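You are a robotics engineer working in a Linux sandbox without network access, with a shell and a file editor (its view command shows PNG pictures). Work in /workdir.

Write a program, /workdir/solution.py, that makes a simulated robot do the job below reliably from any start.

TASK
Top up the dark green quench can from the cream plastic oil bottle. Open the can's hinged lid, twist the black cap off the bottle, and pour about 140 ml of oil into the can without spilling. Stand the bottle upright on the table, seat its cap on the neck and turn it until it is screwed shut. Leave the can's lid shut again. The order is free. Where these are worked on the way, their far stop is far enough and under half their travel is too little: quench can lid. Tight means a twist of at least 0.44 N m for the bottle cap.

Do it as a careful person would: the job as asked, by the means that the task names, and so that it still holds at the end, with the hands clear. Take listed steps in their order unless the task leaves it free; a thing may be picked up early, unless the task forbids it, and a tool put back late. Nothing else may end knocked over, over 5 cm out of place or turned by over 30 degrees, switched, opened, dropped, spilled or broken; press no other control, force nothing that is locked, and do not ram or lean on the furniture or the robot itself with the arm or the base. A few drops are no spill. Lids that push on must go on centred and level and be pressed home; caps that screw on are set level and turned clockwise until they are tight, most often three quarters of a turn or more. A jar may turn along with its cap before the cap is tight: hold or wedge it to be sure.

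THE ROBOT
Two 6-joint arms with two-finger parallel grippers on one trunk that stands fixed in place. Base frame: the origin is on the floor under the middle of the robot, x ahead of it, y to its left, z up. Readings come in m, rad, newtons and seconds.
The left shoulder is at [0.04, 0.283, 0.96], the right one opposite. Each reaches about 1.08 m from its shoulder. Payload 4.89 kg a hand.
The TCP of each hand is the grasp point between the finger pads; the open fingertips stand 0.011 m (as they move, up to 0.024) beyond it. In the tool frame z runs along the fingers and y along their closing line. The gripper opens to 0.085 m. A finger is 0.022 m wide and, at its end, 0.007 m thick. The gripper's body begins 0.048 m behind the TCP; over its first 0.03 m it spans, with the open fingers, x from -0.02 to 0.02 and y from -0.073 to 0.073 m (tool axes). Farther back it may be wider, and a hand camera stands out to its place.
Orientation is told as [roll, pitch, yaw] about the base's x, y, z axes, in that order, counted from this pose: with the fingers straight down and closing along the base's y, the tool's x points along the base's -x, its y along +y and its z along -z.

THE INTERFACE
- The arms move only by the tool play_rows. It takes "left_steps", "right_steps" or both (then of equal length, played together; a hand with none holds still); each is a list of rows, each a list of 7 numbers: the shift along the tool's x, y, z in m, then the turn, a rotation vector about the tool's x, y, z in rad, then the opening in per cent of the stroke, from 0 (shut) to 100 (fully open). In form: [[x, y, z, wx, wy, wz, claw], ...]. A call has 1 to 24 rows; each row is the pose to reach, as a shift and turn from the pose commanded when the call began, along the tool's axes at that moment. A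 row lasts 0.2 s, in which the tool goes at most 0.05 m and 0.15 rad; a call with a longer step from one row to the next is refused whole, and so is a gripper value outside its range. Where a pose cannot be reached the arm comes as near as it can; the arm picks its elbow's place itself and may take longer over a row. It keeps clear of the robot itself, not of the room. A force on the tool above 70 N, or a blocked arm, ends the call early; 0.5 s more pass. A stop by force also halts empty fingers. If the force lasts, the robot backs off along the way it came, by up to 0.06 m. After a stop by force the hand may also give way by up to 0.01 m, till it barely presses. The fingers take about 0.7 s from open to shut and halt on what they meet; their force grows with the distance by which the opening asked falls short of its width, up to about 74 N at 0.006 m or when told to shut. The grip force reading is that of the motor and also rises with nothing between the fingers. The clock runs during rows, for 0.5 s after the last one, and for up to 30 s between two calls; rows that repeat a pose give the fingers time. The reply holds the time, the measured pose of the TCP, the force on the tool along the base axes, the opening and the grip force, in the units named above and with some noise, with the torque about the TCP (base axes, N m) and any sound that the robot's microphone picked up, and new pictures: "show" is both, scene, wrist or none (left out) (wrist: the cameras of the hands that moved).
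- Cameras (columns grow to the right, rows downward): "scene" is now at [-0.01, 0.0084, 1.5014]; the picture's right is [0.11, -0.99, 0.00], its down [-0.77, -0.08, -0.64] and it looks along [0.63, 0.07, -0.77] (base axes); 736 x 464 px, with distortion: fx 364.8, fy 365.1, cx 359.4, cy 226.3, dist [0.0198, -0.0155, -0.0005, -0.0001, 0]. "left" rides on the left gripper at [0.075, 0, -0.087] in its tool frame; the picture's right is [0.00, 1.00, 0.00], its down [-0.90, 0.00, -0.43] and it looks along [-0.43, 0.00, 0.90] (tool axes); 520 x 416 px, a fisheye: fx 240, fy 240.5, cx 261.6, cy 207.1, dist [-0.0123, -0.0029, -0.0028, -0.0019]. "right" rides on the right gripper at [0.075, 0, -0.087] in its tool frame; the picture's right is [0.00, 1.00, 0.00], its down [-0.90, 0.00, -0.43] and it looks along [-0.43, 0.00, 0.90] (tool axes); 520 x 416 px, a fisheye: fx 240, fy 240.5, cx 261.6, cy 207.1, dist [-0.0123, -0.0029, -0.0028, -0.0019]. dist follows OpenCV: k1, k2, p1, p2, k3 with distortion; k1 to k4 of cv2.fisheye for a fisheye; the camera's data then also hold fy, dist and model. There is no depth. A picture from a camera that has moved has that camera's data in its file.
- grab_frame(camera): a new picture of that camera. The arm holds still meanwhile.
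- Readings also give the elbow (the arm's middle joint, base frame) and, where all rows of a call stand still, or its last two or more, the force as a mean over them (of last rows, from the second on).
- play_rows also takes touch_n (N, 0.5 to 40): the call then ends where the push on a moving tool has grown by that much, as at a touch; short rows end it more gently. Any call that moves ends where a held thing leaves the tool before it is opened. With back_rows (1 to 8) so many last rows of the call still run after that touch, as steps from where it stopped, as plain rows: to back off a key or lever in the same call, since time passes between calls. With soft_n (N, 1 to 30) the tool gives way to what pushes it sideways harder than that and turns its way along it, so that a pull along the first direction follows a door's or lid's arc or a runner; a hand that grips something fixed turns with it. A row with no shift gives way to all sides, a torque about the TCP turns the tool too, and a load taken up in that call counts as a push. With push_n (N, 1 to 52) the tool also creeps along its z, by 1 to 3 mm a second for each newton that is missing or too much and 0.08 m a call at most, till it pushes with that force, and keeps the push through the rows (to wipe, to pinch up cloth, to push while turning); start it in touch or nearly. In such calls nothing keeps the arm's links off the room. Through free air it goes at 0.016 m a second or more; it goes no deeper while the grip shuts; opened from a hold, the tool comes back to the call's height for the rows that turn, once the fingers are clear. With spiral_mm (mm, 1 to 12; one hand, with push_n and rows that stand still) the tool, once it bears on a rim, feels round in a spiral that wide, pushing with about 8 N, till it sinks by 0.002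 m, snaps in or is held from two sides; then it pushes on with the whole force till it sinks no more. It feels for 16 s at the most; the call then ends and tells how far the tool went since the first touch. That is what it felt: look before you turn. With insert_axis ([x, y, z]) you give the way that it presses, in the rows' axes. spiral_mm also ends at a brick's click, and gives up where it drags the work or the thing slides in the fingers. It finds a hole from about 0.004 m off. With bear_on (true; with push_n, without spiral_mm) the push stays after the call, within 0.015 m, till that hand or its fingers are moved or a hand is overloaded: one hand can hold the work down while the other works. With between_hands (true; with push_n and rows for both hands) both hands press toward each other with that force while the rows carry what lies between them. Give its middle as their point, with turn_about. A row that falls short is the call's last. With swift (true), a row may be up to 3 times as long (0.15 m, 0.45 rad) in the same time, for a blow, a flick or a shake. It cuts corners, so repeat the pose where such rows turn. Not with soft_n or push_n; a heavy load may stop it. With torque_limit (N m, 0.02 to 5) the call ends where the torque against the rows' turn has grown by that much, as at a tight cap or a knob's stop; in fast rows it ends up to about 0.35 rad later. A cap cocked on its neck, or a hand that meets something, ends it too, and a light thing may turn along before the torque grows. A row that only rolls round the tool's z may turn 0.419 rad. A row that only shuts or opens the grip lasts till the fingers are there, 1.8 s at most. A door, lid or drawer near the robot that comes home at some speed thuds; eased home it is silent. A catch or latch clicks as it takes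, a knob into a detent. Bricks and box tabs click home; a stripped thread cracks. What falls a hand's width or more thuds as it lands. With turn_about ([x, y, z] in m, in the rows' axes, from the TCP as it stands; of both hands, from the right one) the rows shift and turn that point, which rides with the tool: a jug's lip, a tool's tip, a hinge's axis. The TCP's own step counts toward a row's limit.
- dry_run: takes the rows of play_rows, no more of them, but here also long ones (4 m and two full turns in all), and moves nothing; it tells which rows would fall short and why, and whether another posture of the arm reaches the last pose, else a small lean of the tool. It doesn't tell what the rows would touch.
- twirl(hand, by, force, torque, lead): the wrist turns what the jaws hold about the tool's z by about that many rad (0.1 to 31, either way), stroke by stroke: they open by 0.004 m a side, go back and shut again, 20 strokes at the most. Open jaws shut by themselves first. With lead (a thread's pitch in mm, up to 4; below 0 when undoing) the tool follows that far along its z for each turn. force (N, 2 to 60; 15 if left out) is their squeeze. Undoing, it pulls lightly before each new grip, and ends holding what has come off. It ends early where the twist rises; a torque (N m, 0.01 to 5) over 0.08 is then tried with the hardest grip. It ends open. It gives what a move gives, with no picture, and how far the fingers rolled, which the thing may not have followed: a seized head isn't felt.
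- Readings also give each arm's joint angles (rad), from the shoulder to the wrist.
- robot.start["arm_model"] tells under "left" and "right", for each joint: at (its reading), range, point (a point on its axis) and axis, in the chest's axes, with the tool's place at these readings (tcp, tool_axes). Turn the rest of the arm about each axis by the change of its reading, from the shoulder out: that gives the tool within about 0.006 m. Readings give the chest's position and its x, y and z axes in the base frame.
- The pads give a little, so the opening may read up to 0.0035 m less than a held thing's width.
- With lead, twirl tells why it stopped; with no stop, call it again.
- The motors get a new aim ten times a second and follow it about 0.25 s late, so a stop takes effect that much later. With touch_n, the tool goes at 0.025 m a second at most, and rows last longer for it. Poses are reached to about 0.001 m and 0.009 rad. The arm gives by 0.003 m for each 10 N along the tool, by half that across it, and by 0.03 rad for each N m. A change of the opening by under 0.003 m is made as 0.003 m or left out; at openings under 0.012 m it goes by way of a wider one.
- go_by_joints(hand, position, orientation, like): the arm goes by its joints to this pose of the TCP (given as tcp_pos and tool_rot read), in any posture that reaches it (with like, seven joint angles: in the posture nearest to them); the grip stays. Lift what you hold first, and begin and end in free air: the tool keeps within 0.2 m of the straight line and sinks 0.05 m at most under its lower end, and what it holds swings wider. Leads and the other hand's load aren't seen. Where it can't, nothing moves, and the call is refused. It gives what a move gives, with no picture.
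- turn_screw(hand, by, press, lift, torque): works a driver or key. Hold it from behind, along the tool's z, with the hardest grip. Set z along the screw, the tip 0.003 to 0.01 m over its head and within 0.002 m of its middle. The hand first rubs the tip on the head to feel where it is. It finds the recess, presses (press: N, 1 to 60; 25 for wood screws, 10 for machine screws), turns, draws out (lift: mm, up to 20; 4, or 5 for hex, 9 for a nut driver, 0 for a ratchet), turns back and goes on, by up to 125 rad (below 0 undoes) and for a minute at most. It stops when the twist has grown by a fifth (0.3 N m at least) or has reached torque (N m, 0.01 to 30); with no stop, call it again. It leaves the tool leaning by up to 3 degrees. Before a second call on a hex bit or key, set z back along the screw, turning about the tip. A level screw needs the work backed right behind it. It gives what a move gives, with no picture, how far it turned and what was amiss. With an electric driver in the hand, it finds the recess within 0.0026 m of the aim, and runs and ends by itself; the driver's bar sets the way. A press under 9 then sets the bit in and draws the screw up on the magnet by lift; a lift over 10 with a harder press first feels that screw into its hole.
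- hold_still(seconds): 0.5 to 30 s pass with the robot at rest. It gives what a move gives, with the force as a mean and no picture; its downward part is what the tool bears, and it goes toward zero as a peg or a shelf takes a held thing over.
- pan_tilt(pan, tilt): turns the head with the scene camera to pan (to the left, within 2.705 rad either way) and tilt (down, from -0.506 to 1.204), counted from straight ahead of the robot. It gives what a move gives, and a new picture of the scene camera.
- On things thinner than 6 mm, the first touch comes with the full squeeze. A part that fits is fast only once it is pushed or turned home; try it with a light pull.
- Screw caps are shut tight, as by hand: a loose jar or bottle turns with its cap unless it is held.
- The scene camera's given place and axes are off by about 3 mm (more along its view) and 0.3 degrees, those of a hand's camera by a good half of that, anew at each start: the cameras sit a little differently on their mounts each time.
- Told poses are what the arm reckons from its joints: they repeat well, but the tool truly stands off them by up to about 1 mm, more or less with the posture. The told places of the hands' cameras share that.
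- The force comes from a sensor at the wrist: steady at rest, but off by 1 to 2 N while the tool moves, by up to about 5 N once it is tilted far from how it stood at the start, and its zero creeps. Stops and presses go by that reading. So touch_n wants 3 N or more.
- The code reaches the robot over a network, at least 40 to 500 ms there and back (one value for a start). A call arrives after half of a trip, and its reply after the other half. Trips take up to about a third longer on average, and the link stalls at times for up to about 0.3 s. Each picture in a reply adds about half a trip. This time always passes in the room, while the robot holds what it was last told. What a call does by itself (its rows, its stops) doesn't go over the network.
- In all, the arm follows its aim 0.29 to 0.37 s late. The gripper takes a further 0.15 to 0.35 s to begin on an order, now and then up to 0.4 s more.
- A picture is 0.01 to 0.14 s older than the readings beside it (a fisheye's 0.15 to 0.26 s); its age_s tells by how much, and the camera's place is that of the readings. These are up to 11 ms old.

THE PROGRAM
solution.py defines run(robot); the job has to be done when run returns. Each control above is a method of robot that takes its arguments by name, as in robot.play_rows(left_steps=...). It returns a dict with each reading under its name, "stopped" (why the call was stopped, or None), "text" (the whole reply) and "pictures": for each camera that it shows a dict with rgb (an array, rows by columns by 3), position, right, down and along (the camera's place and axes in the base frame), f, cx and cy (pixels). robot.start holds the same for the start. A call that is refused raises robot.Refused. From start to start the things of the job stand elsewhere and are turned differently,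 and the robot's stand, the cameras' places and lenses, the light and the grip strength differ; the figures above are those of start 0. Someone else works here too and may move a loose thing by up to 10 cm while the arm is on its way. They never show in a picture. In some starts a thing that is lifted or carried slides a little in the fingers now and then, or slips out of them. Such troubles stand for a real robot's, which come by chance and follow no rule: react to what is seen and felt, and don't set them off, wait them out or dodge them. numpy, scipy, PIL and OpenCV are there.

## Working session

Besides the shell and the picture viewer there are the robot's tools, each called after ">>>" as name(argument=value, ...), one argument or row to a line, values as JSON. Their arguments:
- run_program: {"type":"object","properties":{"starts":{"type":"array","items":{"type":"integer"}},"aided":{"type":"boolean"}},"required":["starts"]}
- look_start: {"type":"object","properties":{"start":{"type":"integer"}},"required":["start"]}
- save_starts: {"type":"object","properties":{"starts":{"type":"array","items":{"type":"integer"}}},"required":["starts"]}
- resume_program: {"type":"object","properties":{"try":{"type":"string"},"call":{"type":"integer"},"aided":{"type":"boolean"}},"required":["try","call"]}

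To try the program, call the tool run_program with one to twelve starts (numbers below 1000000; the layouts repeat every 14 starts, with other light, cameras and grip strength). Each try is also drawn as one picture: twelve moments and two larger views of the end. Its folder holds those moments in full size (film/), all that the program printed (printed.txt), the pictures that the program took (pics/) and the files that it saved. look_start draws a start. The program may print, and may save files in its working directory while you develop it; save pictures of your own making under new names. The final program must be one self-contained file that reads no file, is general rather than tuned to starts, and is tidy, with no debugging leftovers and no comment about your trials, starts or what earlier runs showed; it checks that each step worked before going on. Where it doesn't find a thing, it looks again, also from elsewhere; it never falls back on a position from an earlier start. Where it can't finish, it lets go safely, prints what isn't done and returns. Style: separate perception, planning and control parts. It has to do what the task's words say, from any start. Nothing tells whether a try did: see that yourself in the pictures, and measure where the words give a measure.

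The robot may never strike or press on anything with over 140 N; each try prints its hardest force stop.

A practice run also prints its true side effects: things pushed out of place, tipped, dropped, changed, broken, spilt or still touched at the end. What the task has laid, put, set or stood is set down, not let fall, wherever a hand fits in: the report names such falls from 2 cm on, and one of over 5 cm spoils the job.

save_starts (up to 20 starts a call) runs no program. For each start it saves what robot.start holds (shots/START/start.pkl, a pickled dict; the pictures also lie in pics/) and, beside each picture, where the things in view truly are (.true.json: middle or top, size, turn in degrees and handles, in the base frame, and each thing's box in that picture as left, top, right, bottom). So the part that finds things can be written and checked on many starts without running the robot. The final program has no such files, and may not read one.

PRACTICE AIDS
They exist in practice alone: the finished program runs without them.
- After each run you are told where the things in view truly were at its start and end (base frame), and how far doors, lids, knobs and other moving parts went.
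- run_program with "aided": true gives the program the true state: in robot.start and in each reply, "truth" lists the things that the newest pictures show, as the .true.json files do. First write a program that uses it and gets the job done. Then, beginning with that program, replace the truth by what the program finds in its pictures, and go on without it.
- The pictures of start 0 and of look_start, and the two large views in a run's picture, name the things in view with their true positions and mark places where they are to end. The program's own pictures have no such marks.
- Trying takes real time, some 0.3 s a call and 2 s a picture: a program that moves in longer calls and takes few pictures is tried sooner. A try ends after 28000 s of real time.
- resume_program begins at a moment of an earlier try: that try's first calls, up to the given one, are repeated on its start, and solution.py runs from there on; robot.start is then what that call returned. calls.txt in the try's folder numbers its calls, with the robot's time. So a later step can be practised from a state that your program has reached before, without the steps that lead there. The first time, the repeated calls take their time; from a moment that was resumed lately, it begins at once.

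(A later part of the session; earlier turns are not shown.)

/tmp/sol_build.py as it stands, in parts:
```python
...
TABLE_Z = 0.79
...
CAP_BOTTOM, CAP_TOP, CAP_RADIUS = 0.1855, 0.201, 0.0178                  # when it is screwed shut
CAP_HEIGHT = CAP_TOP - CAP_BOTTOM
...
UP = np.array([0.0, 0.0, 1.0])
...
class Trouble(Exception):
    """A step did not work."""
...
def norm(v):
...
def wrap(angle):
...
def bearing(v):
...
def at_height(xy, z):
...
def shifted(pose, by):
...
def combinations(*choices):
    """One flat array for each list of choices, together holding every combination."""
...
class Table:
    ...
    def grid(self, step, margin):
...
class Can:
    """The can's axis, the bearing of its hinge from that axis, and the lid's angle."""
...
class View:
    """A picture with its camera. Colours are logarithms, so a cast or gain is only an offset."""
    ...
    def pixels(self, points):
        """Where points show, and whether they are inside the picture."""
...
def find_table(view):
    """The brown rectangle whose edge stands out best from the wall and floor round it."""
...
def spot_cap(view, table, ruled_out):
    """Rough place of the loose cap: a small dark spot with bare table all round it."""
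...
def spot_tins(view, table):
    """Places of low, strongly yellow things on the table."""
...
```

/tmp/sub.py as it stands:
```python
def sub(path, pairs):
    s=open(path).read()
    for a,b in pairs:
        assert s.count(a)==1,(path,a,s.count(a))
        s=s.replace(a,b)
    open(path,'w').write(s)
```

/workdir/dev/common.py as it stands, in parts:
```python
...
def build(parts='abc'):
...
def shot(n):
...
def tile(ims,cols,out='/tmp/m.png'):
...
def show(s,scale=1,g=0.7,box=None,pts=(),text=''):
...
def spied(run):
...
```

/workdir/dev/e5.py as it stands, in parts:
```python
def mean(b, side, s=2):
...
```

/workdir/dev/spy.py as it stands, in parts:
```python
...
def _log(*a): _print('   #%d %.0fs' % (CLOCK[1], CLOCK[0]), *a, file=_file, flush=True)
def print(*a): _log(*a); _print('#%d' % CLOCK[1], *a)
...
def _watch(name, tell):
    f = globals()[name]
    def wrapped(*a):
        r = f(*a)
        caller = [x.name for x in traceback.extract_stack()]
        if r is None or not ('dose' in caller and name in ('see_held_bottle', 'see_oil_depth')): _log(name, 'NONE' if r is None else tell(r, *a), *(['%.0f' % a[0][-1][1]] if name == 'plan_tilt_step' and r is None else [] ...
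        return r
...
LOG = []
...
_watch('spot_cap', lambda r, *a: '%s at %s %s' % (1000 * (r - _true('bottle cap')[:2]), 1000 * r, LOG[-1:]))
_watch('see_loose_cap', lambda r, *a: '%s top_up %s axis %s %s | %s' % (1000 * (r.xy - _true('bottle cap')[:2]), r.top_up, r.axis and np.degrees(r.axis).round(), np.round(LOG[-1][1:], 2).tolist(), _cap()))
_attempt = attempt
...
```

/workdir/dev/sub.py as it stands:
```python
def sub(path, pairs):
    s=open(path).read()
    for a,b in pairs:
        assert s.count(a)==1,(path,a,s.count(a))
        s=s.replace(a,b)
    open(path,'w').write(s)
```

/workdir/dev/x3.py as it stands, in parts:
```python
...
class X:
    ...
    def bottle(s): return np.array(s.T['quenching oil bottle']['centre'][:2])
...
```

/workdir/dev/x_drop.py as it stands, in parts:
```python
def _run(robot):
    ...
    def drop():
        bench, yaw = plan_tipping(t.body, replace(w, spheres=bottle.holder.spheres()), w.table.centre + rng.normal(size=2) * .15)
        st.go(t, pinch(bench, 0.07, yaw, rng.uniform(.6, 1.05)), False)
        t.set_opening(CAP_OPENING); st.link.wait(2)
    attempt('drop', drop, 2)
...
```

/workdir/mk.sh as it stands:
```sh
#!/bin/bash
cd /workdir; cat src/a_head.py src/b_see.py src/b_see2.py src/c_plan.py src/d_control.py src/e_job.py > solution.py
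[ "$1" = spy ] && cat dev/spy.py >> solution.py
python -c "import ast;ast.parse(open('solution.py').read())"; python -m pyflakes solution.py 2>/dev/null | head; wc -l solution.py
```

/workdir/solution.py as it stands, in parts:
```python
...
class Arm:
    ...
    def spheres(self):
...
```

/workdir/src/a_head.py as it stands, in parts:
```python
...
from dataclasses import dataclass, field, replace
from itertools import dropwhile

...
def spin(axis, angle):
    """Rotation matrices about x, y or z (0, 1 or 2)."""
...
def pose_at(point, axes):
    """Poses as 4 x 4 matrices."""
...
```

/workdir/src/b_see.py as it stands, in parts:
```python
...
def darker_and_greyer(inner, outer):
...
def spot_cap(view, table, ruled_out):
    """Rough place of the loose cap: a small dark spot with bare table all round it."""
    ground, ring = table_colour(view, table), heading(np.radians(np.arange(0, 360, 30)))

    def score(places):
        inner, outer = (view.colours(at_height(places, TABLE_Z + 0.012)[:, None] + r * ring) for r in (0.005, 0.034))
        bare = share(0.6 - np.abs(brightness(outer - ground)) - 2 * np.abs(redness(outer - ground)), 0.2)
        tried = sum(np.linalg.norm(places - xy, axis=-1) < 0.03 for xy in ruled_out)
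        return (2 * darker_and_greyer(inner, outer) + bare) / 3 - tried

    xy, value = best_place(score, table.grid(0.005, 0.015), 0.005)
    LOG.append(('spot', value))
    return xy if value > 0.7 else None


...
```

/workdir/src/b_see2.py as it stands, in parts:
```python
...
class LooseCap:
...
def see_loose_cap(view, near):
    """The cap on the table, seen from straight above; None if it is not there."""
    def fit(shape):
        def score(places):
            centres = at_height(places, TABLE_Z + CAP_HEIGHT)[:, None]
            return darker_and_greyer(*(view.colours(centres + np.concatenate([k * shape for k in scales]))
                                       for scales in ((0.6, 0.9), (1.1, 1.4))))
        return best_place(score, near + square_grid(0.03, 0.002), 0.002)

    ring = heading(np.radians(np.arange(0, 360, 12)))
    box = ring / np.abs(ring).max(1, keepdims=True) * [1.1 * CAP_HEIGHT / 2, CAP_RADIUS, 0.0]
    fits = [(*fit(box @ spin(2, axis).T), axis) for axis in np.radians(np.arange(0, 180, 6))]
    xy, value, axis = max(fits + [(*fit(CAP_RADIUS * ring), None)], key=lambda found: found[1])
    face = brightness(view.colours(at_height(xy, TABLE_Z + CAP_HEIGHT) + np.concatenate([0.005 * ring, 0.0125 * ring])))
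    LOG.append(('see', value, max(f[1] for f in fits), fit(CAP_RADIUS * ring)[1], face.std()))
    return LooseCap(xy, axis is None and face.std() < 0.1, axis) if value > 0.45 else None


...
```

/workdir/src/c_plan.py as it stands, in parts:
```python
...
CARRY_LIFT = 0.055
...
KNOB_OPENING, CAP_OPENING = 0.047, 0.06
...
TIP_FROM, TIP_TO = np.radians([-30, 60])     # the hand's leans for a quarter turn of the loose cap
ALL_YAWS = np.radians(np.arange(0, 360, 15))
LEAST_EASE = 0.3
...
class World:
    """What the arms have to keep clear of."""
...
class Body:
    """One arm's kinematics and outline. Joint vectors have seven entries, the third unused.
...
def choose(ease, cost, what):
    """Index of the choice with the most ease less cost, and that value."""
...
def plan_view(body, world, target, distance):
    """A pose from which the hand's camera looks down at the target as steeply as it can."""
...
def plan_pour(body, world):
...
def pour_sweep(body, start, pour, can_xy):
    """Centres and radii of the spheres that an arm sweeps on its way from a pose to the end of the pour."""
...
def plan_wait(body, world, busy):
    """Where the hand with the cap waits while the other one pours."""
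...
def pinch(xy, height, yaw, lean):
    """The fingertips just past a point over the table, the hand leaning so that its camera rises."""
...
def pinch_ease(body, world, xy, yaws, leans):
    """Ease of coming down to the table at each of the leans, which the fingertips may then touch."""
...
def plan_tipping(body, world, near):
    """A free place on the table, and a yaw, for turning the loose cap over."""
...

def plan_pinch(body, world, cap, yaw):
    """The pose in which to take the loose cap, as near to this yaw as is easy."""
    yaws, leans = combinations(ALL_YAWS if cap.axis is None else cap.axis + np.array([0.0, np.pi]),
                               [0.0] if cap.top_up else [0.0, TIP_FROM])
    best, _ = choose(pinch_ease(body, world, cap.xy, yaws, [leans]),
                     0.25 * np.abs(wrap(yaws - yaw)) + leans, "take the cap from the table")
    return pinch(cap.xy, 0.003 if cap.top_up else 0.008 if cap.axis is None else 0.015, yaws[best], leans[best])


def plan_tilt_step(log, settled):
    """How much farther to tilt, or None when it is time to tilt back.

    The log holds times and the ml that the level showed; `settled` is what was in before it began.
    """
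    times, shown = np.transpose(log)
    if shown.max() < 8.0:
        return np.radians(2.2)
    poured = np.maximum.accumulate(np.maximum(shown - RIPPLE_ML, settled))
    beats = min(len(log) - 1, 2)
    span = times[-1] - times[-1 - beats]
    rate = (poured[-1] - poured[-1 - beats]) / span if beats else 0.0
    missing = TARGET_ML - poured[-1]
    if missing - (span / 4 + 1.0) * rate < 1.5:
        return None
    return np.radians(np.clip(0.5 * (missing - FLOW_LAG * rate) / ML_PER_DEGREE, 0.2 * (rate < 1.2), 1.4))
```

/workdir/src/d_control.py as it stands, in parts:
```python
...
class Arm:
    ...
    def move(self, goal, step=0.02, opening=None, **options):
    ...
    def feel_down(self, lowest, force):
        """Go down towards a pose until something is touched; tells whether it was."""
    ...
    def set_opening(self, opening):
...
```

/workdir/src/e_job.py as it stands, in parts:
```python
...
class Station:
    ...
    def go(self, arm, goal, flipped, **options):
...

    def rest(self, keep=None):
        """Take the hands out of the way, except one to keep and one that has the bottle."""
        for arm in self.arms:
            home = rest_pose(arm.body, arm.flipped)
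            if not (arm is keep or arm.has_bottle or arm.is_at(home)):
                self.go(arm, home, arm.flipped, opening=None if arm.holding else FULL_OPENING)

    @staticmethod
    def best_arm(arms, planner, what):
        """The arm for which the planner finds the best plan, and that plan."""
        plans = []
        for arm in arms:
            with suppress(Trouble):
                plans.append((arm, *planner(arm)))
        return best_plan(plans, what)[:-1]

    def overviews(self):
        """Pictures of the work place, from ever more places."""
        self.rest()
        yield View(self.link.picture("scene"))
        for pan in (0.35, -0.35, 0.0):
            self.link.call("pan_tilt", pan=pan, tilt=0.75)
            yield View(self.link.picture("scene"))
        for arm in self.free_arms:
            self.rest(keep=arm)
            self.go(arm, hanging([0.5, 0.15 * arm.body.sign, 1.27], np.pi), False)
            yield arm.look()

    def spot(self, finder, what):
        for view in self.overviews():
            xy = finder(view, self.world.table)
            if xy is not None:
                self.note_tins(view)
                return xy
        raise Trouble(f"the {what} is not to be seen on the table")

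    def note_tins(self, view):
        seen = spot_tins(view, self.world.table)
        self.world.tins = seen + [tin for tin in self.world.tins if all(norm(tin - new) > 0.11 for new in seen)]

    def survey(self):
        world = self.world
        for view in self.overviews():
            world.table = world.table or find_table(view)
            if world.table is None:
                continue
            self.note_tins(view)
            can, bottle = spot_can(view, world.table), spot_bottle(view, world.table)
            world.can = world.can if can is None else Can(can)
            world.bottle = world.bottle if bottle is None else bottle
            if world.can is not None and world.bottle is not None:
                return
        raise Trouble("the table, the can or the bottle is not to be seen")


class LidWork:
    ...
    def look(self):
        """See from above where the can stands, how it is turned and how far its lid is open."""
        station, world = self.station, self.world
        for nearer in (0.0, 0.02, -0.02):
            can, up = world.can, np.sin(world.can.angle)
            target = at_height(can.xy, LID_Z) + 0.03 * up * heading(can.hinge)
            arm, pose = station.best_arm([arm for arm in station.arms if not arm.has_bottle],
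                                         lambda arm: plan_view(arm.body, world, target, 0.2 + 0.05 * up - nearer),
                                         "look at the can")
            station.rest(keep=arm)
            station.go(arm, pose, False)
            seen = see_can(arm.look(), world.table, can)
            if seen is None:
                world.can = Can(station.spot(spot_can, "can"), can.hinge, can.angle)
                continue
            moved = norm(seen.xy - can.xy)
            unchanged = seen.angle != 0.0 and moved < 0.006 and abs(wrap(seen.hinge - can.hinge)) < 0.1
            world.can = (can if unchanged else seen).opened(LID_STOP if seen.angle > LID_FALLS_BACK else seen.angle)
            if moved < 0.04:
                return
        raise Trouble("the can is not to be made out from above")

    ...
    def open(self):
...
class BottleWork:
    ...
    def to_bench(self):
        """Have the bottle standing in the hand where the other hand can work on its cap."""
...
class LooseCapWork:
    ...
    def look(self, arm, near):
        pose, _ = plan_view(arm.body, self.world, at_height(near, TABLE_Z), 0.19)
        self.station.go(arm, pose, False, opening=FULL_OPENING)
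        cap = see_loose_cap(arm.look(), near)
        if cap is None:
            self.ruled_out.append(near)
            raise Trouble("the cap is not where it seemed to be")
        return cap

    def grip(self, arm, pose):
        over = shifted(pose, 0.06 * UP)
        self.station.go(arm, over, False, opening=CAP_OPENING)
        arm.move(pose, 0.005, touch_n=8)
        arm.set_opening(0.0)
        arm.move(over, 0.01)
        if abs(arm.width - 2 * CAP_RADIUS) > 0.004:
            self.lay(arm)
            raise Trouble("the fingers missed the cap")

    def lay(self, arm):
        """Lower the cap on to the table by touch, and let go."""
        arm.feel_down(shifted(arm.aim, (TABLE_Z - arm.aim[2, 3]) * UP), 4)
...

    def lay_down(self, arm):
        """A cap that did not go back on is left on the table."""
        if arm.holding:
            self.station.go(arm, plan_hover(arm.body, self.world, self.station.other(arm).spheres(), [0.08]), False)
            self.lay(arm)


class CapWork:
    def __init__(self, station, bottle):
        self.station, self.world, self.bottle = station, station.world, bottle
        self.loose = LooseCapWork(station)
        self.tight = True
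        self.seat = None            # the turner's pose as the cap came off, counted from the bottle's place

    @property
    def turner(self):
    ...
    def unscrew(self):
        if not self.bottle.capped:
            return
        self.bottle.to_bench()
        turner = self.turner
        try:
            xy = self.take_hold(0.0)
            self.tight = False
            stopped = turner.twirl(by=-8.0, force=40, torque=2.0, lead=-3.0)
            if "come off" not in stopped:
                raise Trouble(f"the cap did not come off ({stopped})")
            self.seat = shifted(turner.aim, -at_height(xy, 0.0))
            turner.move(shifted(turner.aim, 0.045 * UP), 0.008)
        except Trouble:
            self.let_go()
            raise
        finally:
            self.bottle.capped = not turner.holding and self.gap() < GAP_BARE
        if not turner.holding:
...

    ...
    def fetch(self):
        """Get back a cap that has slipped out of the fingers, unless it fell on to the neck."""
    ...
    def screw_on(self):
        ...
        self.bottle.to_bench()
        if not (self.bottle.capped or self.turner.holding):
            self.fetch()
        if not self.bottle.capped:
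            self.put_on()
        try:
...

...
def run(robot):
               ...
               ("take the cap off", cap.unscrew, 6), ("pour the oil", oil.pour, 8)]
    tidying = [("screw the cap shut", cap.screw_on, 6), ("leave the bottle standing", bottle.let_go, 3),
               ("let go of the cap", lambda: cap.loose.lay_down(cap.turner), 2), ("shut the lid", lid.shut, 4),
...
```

```bash
cd /workdir && grep -E "spot_cap|see_loose_cap|left the tool" runs/023*/log.txt | cut -c10-230
```

```text
start0/log.txt:   #57 110s spot_cap [-4.5 -9. ] at [828.5 181. ] [('spot', 1.0)]
start0/log.txt:   #61 119s see_loose_cap [ 1.  -0.5] top_up True axis None [0.96, 0.66, 0.96, 0.04] | true tilt 0 size [0.036, 0.036, 0.016] yaw 101.0 z [0.79, 0.806]
start1/log.txt:   #56 125s spot_cap [  7.3 -13.5] at [858.3 151.5] [('spot', 0.7336539626121521)]
start1/log.txt:   #60 133s see_loose_cap [1.3 0. ] top_up True axis None [0.89, 0.62, 0.89, 0.05] | true tilt 0 size [0.036, 0.036, 0.016] yaw -129.0 z [0.79, 0.806]
start3/log.txt:   #40 97s [play_rows] ['stopped in row 20 (left hand): the held thing left the tool; the commanded pose is now the measured one']
start3/log.txt:   #40 97s Trouble while trying to drop: the left arm did not get there (stopped in row 20 (left hand): the held thing left the tool; the commanded pose is now the measured one).
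start3/log.txt:   #56 125s spot_cap [-4.2 -9.1] at [683.8 259.9] [('spot', 1.0)]
start3/log.txt:   #60 132s see_loose_cap [-2.2 -0.1] top_up False axis None [1.0, 0.7, 1.0, 0.29] | true tilt 180 size [0.036, 0.036, 0.016] yaw 15.0 z [0.79, 0.806]
start3/log.txt:   #67 156s [play_rows] ['stopped in row 11 (left hand): the held thing left the tool; the commanded pose is now the measured one']
start3/log.txt:   #74 170s see_loose_cap [-1.7 -1. ] top_up False axis None [1.0, 0.72, 1.0, 0.26] | true tilt 180 size [0.036, 0.036, 0.016] yaw 20.0 z [0.79, 0.806]
start3/log.txt:   #90 212s see_loose_cap [-0.7  0. ] top_up False axis 42.0 [0.94, 0.94, 0.64, 0.25] | true tilt 90 size [0.036, 0.036, 0.016] yaw -45.0 z [0.786, 0.83]
start3/log.txt:   #106 256s see_loose_cap [-0.2 -0.5] top_up True axis None [0.98, 0.68, 0.98, 0.02] | true tilt 0 size [0.036, 0.036, 0.016] yaw -119.0 z [0.79, 0.806]
start5/log.txt:   #55 125s spot_cap [ -2.  -16.7] at [ 713.  -110.7] [('spot', 1.0)]
start5/log.txt:   #60 134s see_loose_cap [ 0.  -1.7] top_up False axis None [0.98, 0.71, 0.98, 0.32] | true tilt 180 size [0.036, 0.036, 0.016] yaw 10.0 z [0.79, 0.806]
start5/log.txt:   #76 181s see_loose_cap NONE
start5/log.txt:   #105 230s spot_cap [ 8.5 -1.7] at [ 715.5 -165.7] [('spot', 0.9938593506813049)]
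start5/log.txt:   #109 238s see_loose_cap [-0.5 -0.2] top_up False axis 30.0 [0.86, 0.86, 0.58, 0.29] | true tilt 90 size [0.036, 0.036, 0.016] yaw 119.0 z [0.787, 0.829]
start5/log.txt:   #137 286s spot_cap [ 7.3 -3. ] at [ 714.3 -167. ] [('spot', 0.9948714375495911)]
start5/log.txt:   #141 294s see_loose_cap [-0.7  0. ] top_up False axis 30.0 [0.85, 0.85, 0.58, 0.28] | true tilt 90 size [0.036, 0.036, 0.016] yaw 119.0 z [0.787, 0.829]
start5/log.txt:   #169 341s spot_cap [ 7.3 -3. ] at [ 714.3 -167. ] [('spot', 0.9915561079978943)]
start5/log.txt:   #173 351s see_loose_cap [-0.2  0. ] top_up False axis 30.0 [0.84, 0.84, 0.58, 0.28] | true tilt 90 size [0.036, 0.036, 0.016] yaw 119.0 z [0.787, 0.829]
start6/log.txt:   #55 131s spot_cap [-9.2  4.5] at [743.8  44.5] [('spot', 0.994013786315918)]
start6/log.txt:   #58 139s see_loose_cap [-0.7  0.5] top_up False axis None [1.0, 0.69, 1.0, 0.29] | true tilt 180 size [0.036, 0.036, 0.016] yaw 77.0 z [0.79, 0.806]
start6/log.txt:   #72 179s see_loose_cap [-0.1 -0.5] top_up False axis 78.0 [0.74, 0.74, 0.44, 0.22] | true tilt 90 size [0.036, 0.036, 0.016] yaw 165.0 z [0.786, 0.829]
start6/log.txt:   #86 220s see_loose_cap [ 0.4 -0.5] top_up True axis None [0.97, 0.65, 0.97, 0.02] | true tilt 0 size [0.036, 0.036, 0.016] yaw -123.0 z [0.79, 0.806]
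```

```bash
cd /workdir && python - <<'EOF'
import sys; sys.path.insert(0,'dev')
from sub import sub
s=open('src/e_job.py').read()
a=s.index('    def grip(self, arm, pose):'); b=s.index('    def lay_down(self, arm):')
s=s[:a]+'''    @staticmethod
    def grip(arm, pose):
        arm.move(pose, 0.01, touch_n=8)
        arm.set_opening(0.0)
        arm.move(shifted(pose, 0.04 * UP), 0.01)
        if not arm.holding:
            raise Trouble("the fingers missed the cap")

    @staticmethod
    def lay(arm):
        """Lower the cap on to the table by touch, and open the fingers a little, so that it cannot roll."""
        arm.feel_down(shifted(arm.aim, (TABLE_Z - arm.aim[2, 3]) * UP), 4)
        arm.set_opening(2 * CAP_RADIUS + 0.008)

    @staticmethod
    def leave(arm):
        arm.move(shifted(arm.aim, 0.06 * UP), 0.005)

    def pick_up(self, arm):
        station = self.station
        xy, yaw = station.spot(lambda view, table: spot_cap(view, table, self.ruled_out), "cap"), 0.0
        for _ in range(5):
            cap = self.look(arm, xy)
            if not cap.top_up:
                xy, yaw = plan_tipping(arm.body, self.world, cap.xy)
            pose, lean = plan_pinch(arm.body, self.world, cap, yaw)
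            station.go(arm, shifted(pose, 0.06 * UP), False, opening=CAP_OPENING)
            self.grip(arm, pose)
            if cap.top_up:
                return
            station.go(arm, pinch(xy, 0.06, yaw, TIP_TO), False)
            self.lay(arm)
            if cap.axis is None and lean == TIP_FROM:
                self.grip(arm, pinch(xy, WHEEL_GRIP, yaw, TIP_FROM))
                arm.move(pinch(xy, 0.05, yaw, TIP_TO))
                self.lay(arm)
            self.leave(arm)
        raise Trouble("the cap does not come to lie top up")

'''+s[b:]
open('src/e_job.py','w').write(s)
sub('src/e_job.py', [
('''            self.lay(arm)


class CapWork''','''            self.lay(arm)
            self.leave(arm)


class CapWork'''),
('''        self.seat = None
        bottle.to_bench()
''','''        self.seat = None
'''),
('''        self.bottle.to_bench()
        if not (self.bottle.capped or self.turner.holding):
            self.fetch()
''','''        if not (self.bottle.capped or self.turner.holding):
            self.fetch()
        self.bottle.to_bench()
'''),
])
s=open('src/c_plan.py').read()
a=s.index('def plan_pinch('); b=s.index('def plan_tilt_step')
s=s[:a]+'''def plan_pinch(body, world, cap, yaw):
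    """The pose, and its lean, in which to take the loose cap: by its round side, and near to this yaw, if can be."""
    turns, leans = combinations(ALL_YAWS if cap.axis is None else np.arange(4) * np.pi / 2,
                                [0.0] if cap.top_up else [0.0, TIP_FROM])
    yaws, by_faces = turns + (cap.axis or 0.0), (cap.axis is not None) * np.abs(np.sin(turns))
    best, _ = choose(pinch_ease(body, world, cap.xy, yaws, [leans]),
                     0.1 * np.abs(wrap(yaws - yaw)) + leans + by_faces, "take the cap from the table")
    height = 0.003 if cap.top_up else CAP_HEIGHT / 2 if cap.axis is None else WHEEL_GRIP
    return pinch(cap.xy, height, yaws[best], leans[best]), leans[best]


'''+s[b:]
s=s.replace('''ALL_YAWS =''','''WHEEL_GRIP = 0.015                           # height at which to take it when it stands on its side
ALL_YAWS =''')
open('src/c_plan.py','w').write(s)
EOF
cat > dev/t_tip.py <<'EOF'
import sys; sys.path.insert(0,'/workdir/dev')
from common import *
S=build('abc'); S.LOG=[]
for n in range(14):
    d,T=shot(n); v=S.View(d['pictures']['scene']); tb=S.find_table(v)
    lid=T['quench can lid']; h=S.bearing(np.array(lid['pivot'][:2])-T['oil quench can']['centre'][:2])
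    w=S.World(tb,S.spot_tins(v,tb),S.Can(T['oil quench can']['centre'][:2],h,S.LID_STOP),np.array(T['quenching oil bottle']['centre'][:2]))
    out=[]
    for side in ('left','right'):
        b=S.Body(side,d); t0=time.time()
        try: xy,yaw=S.plan_tipping(b,w,tb.centre); out.append('%s %.0f'%(xy.round(2),np.degrees(yaw)))
        except S.Trouble: out.append('FAIL')
        ok=[]
        for p in tb.grid(.08,.03):
            r=[]
            for cap in (S.LooseCap(p,True),S.LooseCap(p,False),S.LooseCap(p,False,.7)):
                try: S.plan_pinch(b,w,cap,0.); r.append(1)
                except S.Trouble: r.append(0)
            try: S.plan_view(b,w,S.at_height(p,S.TABLE_Z),.19); r.append(1)
            except S.Trouble: r.append(0)
            ok.append(r)
        out.append(np.mean(ok,0).round(2))
    S.spot_cap(v,tb,[])
    print(n,*out,S.LOG[-1])
EOF
python dev/t_tip.py
```

```text
0 [0.76 0.1 ] 240 [0.48 0.78 0.72 1.  ] [0.6  0.14] 345 [0.35 0.76 0.57 0.96] ('spot', 0.7396640777587891)
1 [ 0.77 -0.02] 45 [0.46 0.72 0.65 0.91] [ 0.65 -0.02] 315 [0.31 0.63 0.5  0.96] ('spot', 0.8562731146812439)
2 [ 0.61 -0.06] 45 [0.28 0.41 0.37 0.67] [ 0.61 -0.06] 90 [0.39 0.69 0.56 1.  ] ('spot', 0.7019365429878235)
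3 [0.58 0.07] 255 [0.7  0.83 0.74 0.94] [ 0.58 -0.01] 315 [0.5  0.74 0.65 0.96] ('spot', 0.6526738405227661)
4 [0.68 0.02] 30 [0.67 0.81 0.78 0.94] [0.6  0.02] 75 [0.44 0.72 0.63 1.  ] ('spot', 0.7086568474769592)
5 [0.71 0.02] 240 [0.67 0.87 0.81 0.94] [ 0.59 -0.02] 75 [0.5  0.8  0.67 1.  ] ('spot', 0.8375261425971985)
6 [ 0.75 -0.02] 240 [0.54 0.76 0.72 0.93] [ 0.75 -0.18] 120 [0.57 0.85 0.74 1.  ] ('spot', 0.9492916464805603)
7 [ 0.64 -0.11] 15 [0.2  0.41 0.37 0.74] [ 0.72 -0.15] 60 [0.54 0.81 0.67 1.  ] ('spot', 0.8062557578086853)
8 [ 0.71 -0.02] 255 [0.54 0.81 0.72 1.  ] [0.63 0.18] 330 [0.48 0.89 0.81 0.98] ('spot', 0.9640283584594727)
9 [ 0.67 -0.07] 240 [0.5  0.74 0.7  0.93] [ 0.67 -0.11] 135 [0.56 0.74 0.67 0.94] ('spot', 0.9787487983703613)
10 [0.71 0.02] 285 [0.67 0.87 0.78 0.98] [0.63 0.14] 330 [0.48 0.85 0.69 1.  ] ('spot', 0.9552275538444519)
11 [ 0.65 -0.04] 285 [0.43 0.72 0.63 0.87] [ 0.73 -0.04] 315 [0.41 0.7  0.59 0.98] ('spot', 0.9230189919471741)
12 [0.76 0.1 ] 285 [0.43 0.76 0.67 0.94] [0.64 0.22] 330 [0.24 0.56 0.37 0.87] ('spot', 0.9081540107727051)
13 [0.76 0.02] 255 [0.44 0.74 0.67 0.98] [0.64 0.18] 330 [0.28 0.7  0.54 0.98] ('spot', 0.9270689487457275)
```

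```bash
cd /workdir && cat > dev/t_spotcap.py <<'EOF'
import sys; sys.path.insert(0,'/workdir/dev')
from common import *
S=build('abc'); S.LOG=[]
ims=[]; res=[]
for run in sorted(glob.glob('/workdir/runs/02[34]*/spy.pkl'))+sorted(glob.glob('/workdir/runs/01[789]*/spy.pkl')):
    L=[s for s in spied(run.split('/')[-2]) if s['side']=='scene']
    tb=S.find_table(S.View(L[0]['pic']))
    for s in L[1:]:
        v=S.View(s['pic']); r=S.spot_cap(v,tb,[]); val=S.LOG[-1][1]
        c=s['T'].get('bottle cap'); loose=c is not None and c['centre'][2]<.83
        if r is None: res.append((s['run'],s['call'],loose,round(val,2))); continue
        err=S.norm(r-c['centre'][:2]) if loose else 1
        if err>.03 or len(ims)<0:
            uv=v.pixels(S.at_height(r,S.TABLE_Z+.012))[0]; ims.append(show(s,2,box=(*uv,50),pts=[(uv,(255,0,0))],text='%.2f'%val))
        else: res.append((s['run'],s['call'],'ok',round(val,2)))
print(res); print(len(ims)); tile(ims[:32],8)
EOF
python dev/t_spotcap.py
```

```text
[('023_start0', 57, 'ok', 1.0), ('023_start1', 56, 'ok', 0.73), ('023_start1', 69, False, 0.67), ('023_start2', 6, False, 0.69), ('023_start3', 6, False, 0.66), ('023_start3', 56, 'ok', 1.0), ('023_start3', 116, False, 0.64), ('023_start4', 6, False, 0.61), ('023_start5', 55, 'ok', 1.0), ('023_start5', 81, 'ok', 0.99), ('023_start5', 105, 'ok', 0.99), ('023_start5', 113, 'ok', 0.99), ('023_start5', 137, 'ok', 0.99), ('023_start5', 145, 'ok', 0.99), ('023_start5', 169, 'ok', 0.99), ('023_start5', 177, 'ok', 0.99), ('023_start6', 55, 'ok', 0.99), ('023_start6', 95, False, 0.64), ('017_start18', 25, False, 0.59), ('019_start30', 27, False, 0.61), ('019_start31', 27, False, 0.67), ('019_start32', 25, False, 0.64)]
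21
```

View /tmp/m.png

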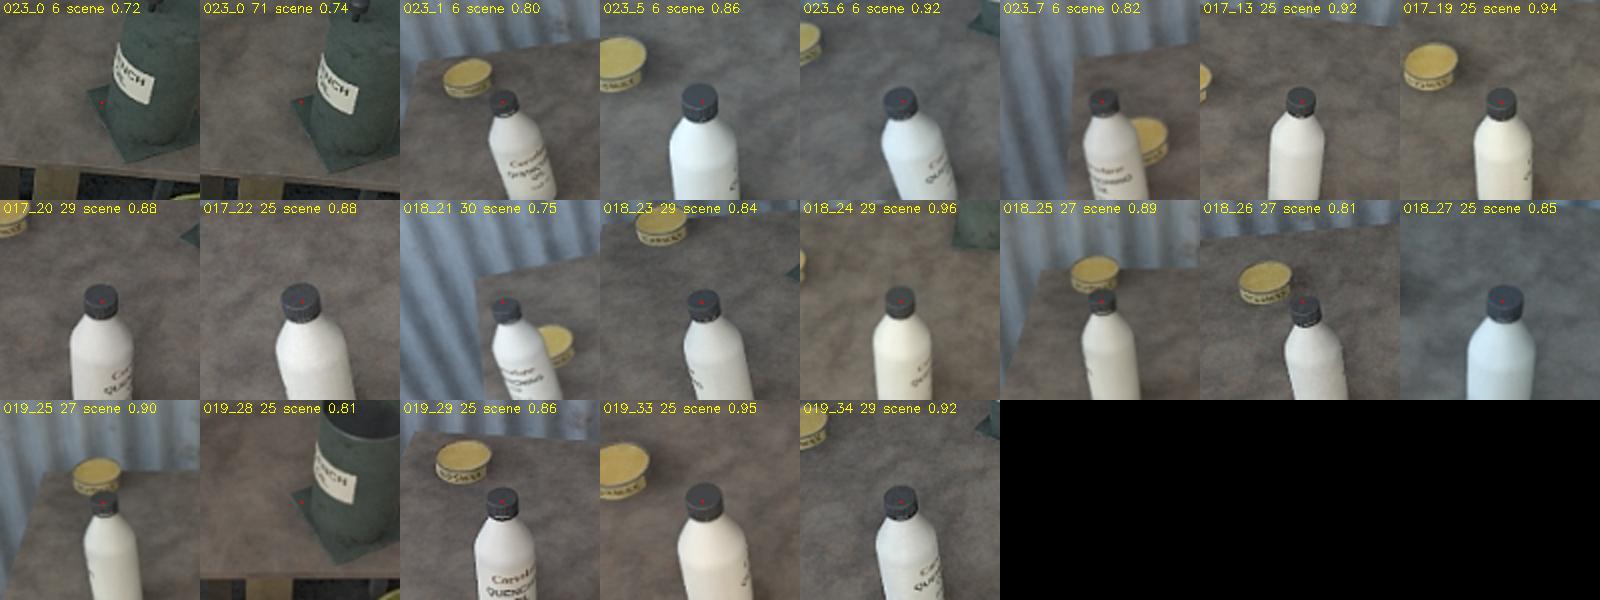

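```bash
cd /workdir && python - <<'EOF'
import sys; sys.path.insert(0,'dev')
from sub import sub
sub('src/b_see.py', [
("""        tried = sum(np.linalg.norm(places - xy, axis=-1) < 0.03 for xy in ruled_out)
        return (2 * darker_and_greyer(inner, outer) + bare) / 3 - tried
""","""        barred = sum(np.linalg.norm(places - xy, axis=-1) < radius for xy, radius in ruled_out)
        return (2 * darker_and_greyer(inner, outer) + bare) / 3 - barred
"""),
('''    """Rough place of the loose cap: a small dark spot with bare table all round it."""''','''    """Rough place of the loose cap, outside the circles ruled out: a small dark spot on the bare table."""'''),
])
sub('src/c_plan.py', [
('''    turns, leans = combinations(ALL_YAWS if cap.axis is None else np.arange(4) * np.pi / 2,
                                [0.0] if cap.top_up else [0.0, TIP_FROM])
    yaws, by_faces = turns + (cap.axis or 0.0), (cap.axis is not None) * np.abs(np.sin(turns))
    best, _ = choose(pinch_ease(body, world, cap.xy, yaws, [leans]),
                     0.1 * np.abs(wrap(yaws - yaw)) + leans + by_faces, "take the cap from the table")
    height = 0.003 if cap.top_up else CAP_HEIGHT / 2 if cap.axis is None else WHEEL_GRIP
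''','''    turns, leans = combinations(ALL_YAWS if cap.axis is None else np.arange(4) * np.pi / 2, [0.0, TIP_FROM])
    yaws, by_faces = turns + (cap.axis or 0.0), (cap.axis is not None) * np.abs(np.sin(turns))
    cost = 0.1 * np.abs(wrap(yaws - yaw)) + by_faces + (-leans if cap.top_up else leans)
    best, _ = choose(pinch_ease(body, world, cap.xy, yaws, [leans]), cost, "take the cap from the table")
    height = WHEEL_GRIP if cap.axis is not None else CAP_HEIGHT / 2 if leans[best] else 0.003
'''),
])
sub('src/e_job.py', [
('''            self.ruled_out.append(near)''','''            self.ruled_out.append((near, 0.03))'''),
('''        station = self.station
        xy, yaw = station.spot(lambda view, table: spot_cap(view, table, self.ruled_out), "cap"), 0.0
        for _ in range(5):
            cap = self.look(arm, xy)
            if not cap.top_up:
                xy, yaw = plan_tipping(arm.body, self.world, cap.xy)
            pose, lean = plan_pinch(arm.body, self.world, cap, yaw)
            station.go(arm, shifted(pose, 0.06 * UP), False, opening=CAP_OPENING)
            self.grip(arm, pose)
            if cap.top_up:
                return
            station.go(arm, pinch(xy, 0.06, yaw, TIP_TO), False)
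            self.lay(arm)
            if cap.axis is None and lean == TIP_FROM:
''','''        station, world = self.station, self.world
        xy = station.spot(partial(spot_cap, ruled_out=self.ruled_out + [(world.can.xy, 0.085)]), "cap")
        for _ in range(5):
            cap = self.look(arm, xy)
            xy, yaw = plan_tipping(arm.body, world, cap.xy)
            pose, lean = plan_pinch(arm.body, world, cap, yaw)
            station.go(arm, shifted(pose, 0.06 * UP), False, opening=CAP_OPENING)
            self.grip(arm, pose)
            if cap.top_up and not lean:
                return
            station.go(arm, pinch(xy, 0.06, yaw, lean if cap.top_up else TIP_TO), False)
            self.lay(arm)
            if lean and not cap.top_up and cap.axis is None:
'''),
('("screw the cap shut", cap.screw_on, 6)','("screw the cap shut", cap.screw_on, 8)'),
])
sub('src/a_head.py', [("from itertools import dropwhile","from functools import partial\nfrom itertools import dropwhile")])
sub('dev/spy.py', [("""    def wrapped(*a):
        r = f(*a)""","""    def wrapped(*a, **kw):
        r = f(*a, **kw)""")])
sub('dev/x_drop.py', [("""        bench, yaw = plan_tipping(t.body, replace(w, spheres=bottle.holder.spheres()), w.table.centre + rng.normal(size=2) * .15)
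        st.go(t, pinch(bench, 0.07, yaw, rng.uniform(.6, 1.05)), False)
""","""        way, _ = plan_pour(bottle.holder.body, w)
        busy = pour_sweep(bottle.holder.body, shifted(bottle.holder.aim, CARRY_LIFT * UP), way, w.can.xy)
        st.go(t, plan_wait(t.body, w, busy), False)
        _log('wait pose', 1000 * t.aim[:3, 3])
        t.move(t.aim @ pose_at([0, 0, 0], spin(1, -rng.uniform(.3, .6))))
""")])
EOF
./mk.sh spy; cat dev/x_drop.py >> solution.py
```

```text
2019 solution.py
```

>>> run_program(
  starts=[2,4,5,7,8,9,10,12,13],
  aided=true,
)

```text
start 2: the program ran to its end; ended at 182 s after 96 calls; force stops 0; side effects: oil bottle/cap on the floor; picture: runs/024_start2/film.png
truly, at the start (base frame, m): quench can lid middle [0.806, -0.159, 0.976], turned to -0.0 degrees (shut 0.0, open 105.0); quenching oil bottle middle [0.786, 0.111, 0.889], turned 83.0 degrees; oil quench can middle [0.804, -0.159, 0.88], turned 70.0 degrees; welding table top [0.822, -0.083, 0.79], turned -45.0 degrees
truly, at the end (base frame, m): quench can lid middle [0.806, -0.159, 0.976], turned to -0.0 degrees (shut 0.0, open 105.0); quenching oil bottle middle [0.721, 0.072, 0.889], turned 87.0 degrees; oil quench can middle [0.804, -0.159, 0.88], turned 70.0 degrees; welding table top [0.822, -0.083, 0.79], turned -45.0 degrees
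truly, parts that move: quench can lid turns from 0 (shut) to 105 (open) degrees: -0 at the start, -0 to -0 on the way, -0 at the end
#65 The cap has slipped out of the fingers; looking for it.
#82 Trouble while trying to screw: no clear way to look from above.
#82 The cap has slipped out of the fingers; looking for it.
#86 Trouble while trying to screw: no clear way to look from above.
#86 The cap has slipped out of the fingers; looking for it.
#90 Trouble while trying to screw: no clear way to look from above.
#90 The cap has slipped out of the fingers; looking for it.
#94 Trouble while trying to screw: no clear way to look from above.
#96 tight False

start 4: the program ran to its end; ended at 368 s after 157 calls; force stops 0; side effects: none; picture: runs/024_start4/film.png
truly, at the start (base frame, m): quench can lid middle [0.736, -0.297, 0.976], turned to -0.0 degrees (shut 0.0, open 105.0); quenching oil bottle middle [0.708, -0.113, 0.889], turned 161.0 degrees; oil quench can middle [0.736, -0.295, 0.88], turned 11.0 degrees; welding table top [0.723, 0.01, 0.79], turned -90.0 degrees; bottle cap middle [0.708, -0.113, 0.983], turned 161.0 degrees
truly, at the end (base frame, m): quench can lid middle [0.736, -0.297, 0.976], turned to -0.0 degrees (shut 0.0, open 105.0); quenching oil bottle middle [0.707, -0.114, 0.889], turned 155.0 degrees; oil quench can middle [0.736, -0.295, 0.88], turned 11.0 degrees; welding table top [0.723, 0.01, 0.79], turned -90.0 degrees
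truly, parts that move: quench can lid turns from 0 (shut) to 105 (open) degrees: -0 at the start, -0 to -0 on the way, -0 at the end
#47 The cap has slipped out of the fingers; looking for it.
#157 tight True

start 5: the program ran to its end; ended at 293 s after 128 calls; force stops 0; side effects: none; picture: runs/024_start5/film.png
truly, at the start (base frame, m): quench can lid middle [0.734, -0.261, 0.976], turned to -0.0 degrees (shut 0.0, open 105.0); quenching oil bottle middle [0.519, 0.108, 0.889], turned 33.0 degrees; oil quench can middle [0.735, -0.263, 0.88], turned -163.0 degrees; welding table top [0.723, 0.01, 0.79], turned -90.0 degrees; bottle cap middle [0.519, 0.108, 0.983], turned 33.0 degrees
truly, at the end (base frame, m): quench can lid middle [0.734, -0.261, 0.976], turned to -0.0 degrees (shut 0.0, open 105.0); quenching oil bottle middle [0.519, 0.108, 0.889], turned 34.0 degrees; oil quench can middle [0.735, -0.263, 0.88], turned -163.0 degrees; welding table top [0.723, 0.01, 0.79], turned -90.0 degrees; bottle cap middle [0.519, 0.108, 0.983], turned -147.0 degrees
truly, parts that move: quench can lid turns from 0 (shut) to 105 (open) degrees: -0 at the start, -0 to -0 on the way, -0 at the end
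#47 The cap has slipped out of the fingers; looking for it.
#128 tight True

start 7: the program ran to its end; ended at 317 s after 152 calls; force stops 0; side effects: none; picture: runs/024_start7/film.png
truly, at the start (base frame, m): quench can lid middle [0.829, -0.263, 0.976], turned to -0.0 degrees (shut 0.0, open 105.0); quenching oil bottle middle [0.701, 0.049, 0.889], turned -127.0 degrees; oil quench can middle [0.831, -0.262, 0.88], turned -70.0 degrees; welding table top [0.822, -0.24, 0.79], turned -90.0 degrees; bottle cap middle [0.701, 0.049, 0.983], turned -127.0 degrees
truly, at the end (base frame, m): quench can lid middle [0.829, -0.263, 0.976], turned to -0.0 degrees (shut 0.0, open 105.0); quenching oil bottle middle [0.701, 0.049, 0.889], turned -126.0 degrees; oil quench can middle [0.831, -0.262, 0.88], turned -70.0 degrees; welding table top [0.822, -0.24, 0.79], turned -90.0 degrees
truly, parts that move: quench can lid turns from 0 (shut) to 105 (open) degrees: -0 at the start, -0 to -0 on the way, -0 at the end
#48 The cap has slipped out of the fingers; looking for it.
#152 tight True

start 8: the program ran to its end; ended at 286 s after 131 calls; force stops 0; side effects: none; picture: runs/024_start8/film.png
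truly, at the start (base frame, m): quench can lid middle [0.579, -0.275, 0.976], turned to -0.0 degrees (shut 0.0, open 105.0); quenching oil bottle middle [0.543, -0.001, 0.889], turned 134.0 degrees; oil quench can middle [0.579, -0.277, 0.88], turned 178.0 degrees; welding table top [0.723, -0.04, 0.79], turned -90.0 degrees; bottle cap middle [0.543, -0.001, 0.983], turned 134.0 degrees
truly, at the end (base frame, m): quench can lid middle [0.579, -0.275, 0.976], turned to -0.0 degrees (shut 0.0, open 105.0); quenching oil bottle middle [0.542, -0.001, 0.889], turned 124.0 degrees; oil quench can middle [0.579, -0.277, 0.88], turned 178.0 degrees; welding table top [0.723, -0.04, 0.79], turned -90.0 degrees; bottle cap middle [0.542, -0.001, 0.984], turned 135.0 degrees
truly, parts that move: quench can lid turns from 0 (shut) to 105 (open) degrees: -0 at the start, -0 to -0 on the way, -0 at the end
#47 The cap has slipped out of the fingers; looking for it.
#131 tight True

start 9: the program ran to its end; ended at 318 s after 160 calls; force stops 0; side effects: none; picture: runs/024_start9/film.png
truly, at the start (base frame, m): quench can lid middle [0.853, -0.069, 0.976], turned to -0.0 degrees (shut 0.0, open 105.0); quenching oil bottle middle [0.584, 0.104, 0.889], turned 169.0 degrees; oil quench can middle [0.852, -0.067, 0.88], turned 45.0 degrees; welding table top [0.772, -0.04, 0.79], turned -90.0 degrees; bottle cap middle [0.584, 0.104, 0.983], turned 169.0 degrees
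truly, at the end (base frame, m): quench can lid middle [0.853, -0.069, 0.976], turned to -0.0 degrees (shut 0.0, open 105.0); quenching oil bottle middle [0.583, 0.103, 0.889], turned 165.0 degrees; oil quench can middle [0.852, -0.067, 0.88], turned 45.0 degrees; welding table top [0.772, -0.04, 0.79], turned -90.0 degrees
truly, parts that move: quench can lid turns from 0 (shut) to 105 (open) degrees: -0 at the start, -0 to -0 on the way, -0 at the end
#48 The cap has slipped out of the fingers; looking for it.
#160 tight True

start 10: the program ran to its end; ended at 382 s after 156 calls; force stops 0; side effects: none; picture: runs/024_start10/film.png
truly, at the start (base frame, m): quench can lid middle [0.877, -0.239, 0.976], turned to -0.0 degrees (shut 0.0, open 105.0); quenching oil bottle middle [0.536, -0.051, 0.889], turned -10.0 degrees; oil quench can middle [0.875, -0.238, 0.88], turned 74.0 degrees; welding table top [0.723, 0.01, 0.79], turned -90.0 degrees; bottle cap middle [0.536, -0.051, 0.983], turned -10.0 degrees
truly, at the end (base frame, m): quench can lid middle [0.877, -0.239, 0.976], turned to -0.0 degrees (shut 0.0, open 105.0); quenching oil bottle middle [0.535, -0.051, 0.889], turned -6.0 degrees; oil quench can middle [0.875, -0.238, 0.88], turned 74.0 degrees; welding table top [0.723, 0.01, 0.79], turned -90.0 degrees; bottle cap middle [0.535, -0.051, 0.983], turned -122.0 degrees
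truly, parts that move: quench can lid turns from 0 (shut) to 105 (open) degrees: -0 at the start, -0 to -0 on the way, -0 at the end
#47 The cap has slipped out of the fingers; looking for it.
#156 tight True

start 12: the program ran to its end; ended at 345 s after 163 calls; force stops 0; side effects: none; picture: runs/024_start12/film.png
truly, at the start (base frame, m): quench can lid middle [0.748, -0.262, 0.976], turned to -0.0 degrees (shut 0.0, open 105.0); quenching oil bottle middle [0.625, 0.066, 0.889], turned 54.0 degrees; oil quench can middle [0.748, -0.26, 0.88], turned 4.0 degrees; welding table top [0.823, 0.01, 0.79], turned -90.0 degrees; bottle cap middle [0.625, 0.066, 0.983], turned 54.0 degrees
truly, at the end (base frame, m): quench can lid middle [0.748, -0.262, 0.976], turned to -0.0 degrees (shut 0.0, open 105.0); quenching oil bottle middle [0.625, 0.067, 0.889], turned 45.0 degrees; oil quench can middle [0.748, -0.26, 0.88], turned 4.0 degrees; welding table top [0.823, 0.01, 0.79], turned -90.0 degrees; bottle cap middle [0.625, 0.067, 0.983], turned 166.0 degrees
truly, parts that move: quench can lid turns from 0 (shut) to 105 (open) degrees: -0 at the start, -0 to -0 on the way, -0 at the end
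#47 The cap has slipped out of the fingers; looking for it.
#163 tight True

start 13: the program ran to its end; ended at 267 s after 128 calls; force stops 0; side effects: none; picture: runs/024_start13/film.png
truly, at the start (base frame, m): quench can lid middle [0.571, -0.185, 0.976], turned to -0.0 degrees (shut 0.0, open 105.0); quenching oil bottle middle [0.583, 0.057, 0.889], turned 110.0 degrees; oil quench can middle [0.571, -0.187, 0.88], turned -170.0 degrees; welding table top [0.773, 0.01, 0.79], turned -90.0 degrees; bottle cap middle [0.583, 0.057, 0.983], turned 110.0 degrees
truly, at the end (base frame, m): quench can lid middle [0.571, -0.185, 0.976], turned to -0.0 degrees (shut 0.0, open 105.0); quenching oil bottle middle [0.582, 0.057, 0.889], turned 105.0 degrees; oil quench can middle [0.571, -0.187, 0.88], turned -170.0 degrees; welding table top [0.773, 0.01, 0.79], turned -90.0 degrees; bottle cap middle [0.582, 0.057, 0.983], turned 115.0 degrees
truly, parts that move: quench can lid turns from 0 (shut) to 105 (open) degrees: -0 at the start, -0 to -0 on the way, -0 at the end
#47 The cap has slipped out of the fingers; looking for it.
#128 tight True
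```

```bash
cd /workdir && grep -E "wait pose|spot_cap|see_loose_cap|left the tool" runs/024*/log.txt | cut -c10-200 | sed 's/\/log.txt://; s/size .0.036, 0.036, 0.016.//'
```

```text
start10   #41 103s wait pose [818.1 110.9 870. ]
start10   #56 133s spot_cap [-3.5 -9.4] at [890.5  86.6] [('spot', 0.9201049208641052)]
start10   #59 140s see_loose_cap [ 1.5 -0.9] top_up False axis None [0.97, 0.74, 0.97, 0.2] | true tilt 180  yaw -4.0 z [0.79, 0.806]
start10   #86 219s see_loose_cap [ 1.3 -0.5] top_up True axis None [0.99, 0.68, 0.99, 0.04] | true tilt 0  yaw -112.0 z [0.79, 0.806]
start12   #41 90s wait pose [ 612.5 -237.  1110. ]
start12   #58 116s spot_cap [-15.2  -3. ] at [ 648.8 -232. ] [('spot', 0.8223075866699219)]
start12   #62 123s see_loose_cap [-0.2  0.5] top_up False axis None [0.85, 0.73, 0.85, 0.25] | true tilt 180  yaw 75.0 z [0.79, 0.806]
start12   #91 201s see_loose_cap [1.5 0. ] top_up True axis None [0.96, 0.67, 0.96, 0.04] | true tilt 0  yaw -63.0 z [0.79, 0.806]
start13   #41 91s wait pose [ 862.9 -237.1  870. ]
start13   #56 116s spot_cap [-7.3 -7.4] at [ 896.7 -237.4] [('spot', 1.0)]
start13   #59 122s see_loose_cap [ 1.2 -0.9] top_up True axis None [0.93, 0.67, 0.93, 0.03] | true tilt 0  yaw -96.0 z [0.79, 0.806]
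start2   #59 130s wait pose [714.2 235.5 990. ]
start2   #76 160s spot_cap NONE
start2   #79 164s spot_cap NONE
start2   #82 168s spot_cap [ 442.2 -452.1] at [1162.2 -217.1] [('spot', 0.7396910786628723)]
start2   #86 172s spot_cap [ 442.2 -452.1] at [1162.2 -217.1] [('spot', 0.7052012085914612)]
start2   #90 176s spot_cap [ 439.7 -452.1] at [1159.7 -217.1] [('spot', 0.7238602638244629)]
start2   #94 180s spot_cap [ 442.2 -452.1] at [1162.2 -217.1] [('spot', 0.7357416152954102)]
start4   #41 97s wait pose [ 505.6 -286.   870. ]
start4   #56 125s spot_cap [ -5.7 -13.6] at [ 585.3 -301.6] [('spot', 1.0)]
start4   #59 131s see_loose_cap [ 0.3 -0.6] top_up False axis None [1.0, 0.76, 1.0, 0.3] | true tilt 180  yaw -148.0 z [0.79, 0.806]
start4   #87 213s see_loose_cap [ 0.8 -1.3] top_up True axis None [0.98, 0.67, 0.98, 0.04] | true tilt 0  yaw 104.0 z [0.79, 0.806]
start5   #41 100s wait pose [820.5 105.5 870. ]
start5   #57 131s spot_cap [  2.5 -16.5] at [865.5  75.5] [('spot', 1.0)]
start5   #60 138s see_loose_cap [ 1. -1.] top_up True axis None [0.94, 0.69, 0.94, 0.04] | true tilt 0  yaw -142.0 z [0.79, 0.806]
start7   #42 91s wait pose [ 608.6   62.3 1240. ]
start7   #59 117s spot_cap [2.1 4.1] at [616.1  71.1] [('spot', 0.9769298434257507)]
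start7   #64 126s see_loose_cap [-0.9  1.1] top_up False axis 126.0 [0.74, 0.74, 0.56, 0.19] | true tilt 90  yaw 37.0 z [0.784, 0.831]
start7   #80 168s see_loose_cap [-0.3  1. ] top_up True axis None [0.95, 0.66, 0.95, 0.04] | true tilt 0  yaw -50.0 z [0.79, 0.806]
start8   #41 97s wait pose [ 870.1 -283.5  990. ]
start8   #57 125s spot_cap [-3.7  2.3] at [ 851.3 -288.7] [('spot', 1.0)]
start8   #61 132s see_loose_cap [ 0.3 -1.2] top_up True axis None [0.93, 0.68, 0.93, 0.02] | true tilt 0  yaw -75.0 z [0.79, 0.806]
start9   #42 86s wait pose [860.7 160.1 870. ]
start9   #58 111s spot_cap [-11.1  -5.5] at [955.9 129.5] [('spot', 0.9837801456451416)]
start9   #63 119s see_loose_cap [0.9 1. ] top_up False axis None [1.0, 0.73, 1.0, 0.15] | true tilt 180  yaw 156.0 z [0.79, 0.806]
start9   #89 186s see_loose_cap [ 0.9 -0.8] top_up True axis None [0.87, 0.64, 0.87, 0.03] | true tilt 0  yaw 159.0 z [0.79, 0.806]
```

```bash
cd /workdir && python - <<'EOF'
import sys; sys.path.insert(0,'dev')
from sub import sub
sub('src/b_see.py', [("    LOG.append(('spot', value))\n","")])
sub('src/b_see2.py', [("    LOG.append(('see', value, max(f[1] for f in fits), fit(CAP_RADIUS * ring)[1], face.std()))\n",""),
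("face.std() < 0.1,","face.std() < 0.09,")])
sub('dev/spy.py', [("np.round(LOG[-1][1:], 2).tolist()","''")])
sub('src/e_job.py', [
('''        pose, _ = plan_view(arm.body, self.world, at_height(near, TABLE_Z), 0.19)
''','''        self.ruled_out.append((near, 0.03))
        pose, _ = plan_view(arm.body, self.world, at_height(near, TABLE_Z), 0.19)
'''),
('''            self.ruled_out.append((near, 0.03))
            raise Trouble("the cap is not where it seemed to be")
''','''            raise Trouble("the cap is not where it seemed to be")
        self.ruled_out.clear()
'''),
])
EOF
./mk.sh spy
```

```text
2018 solution.py
```

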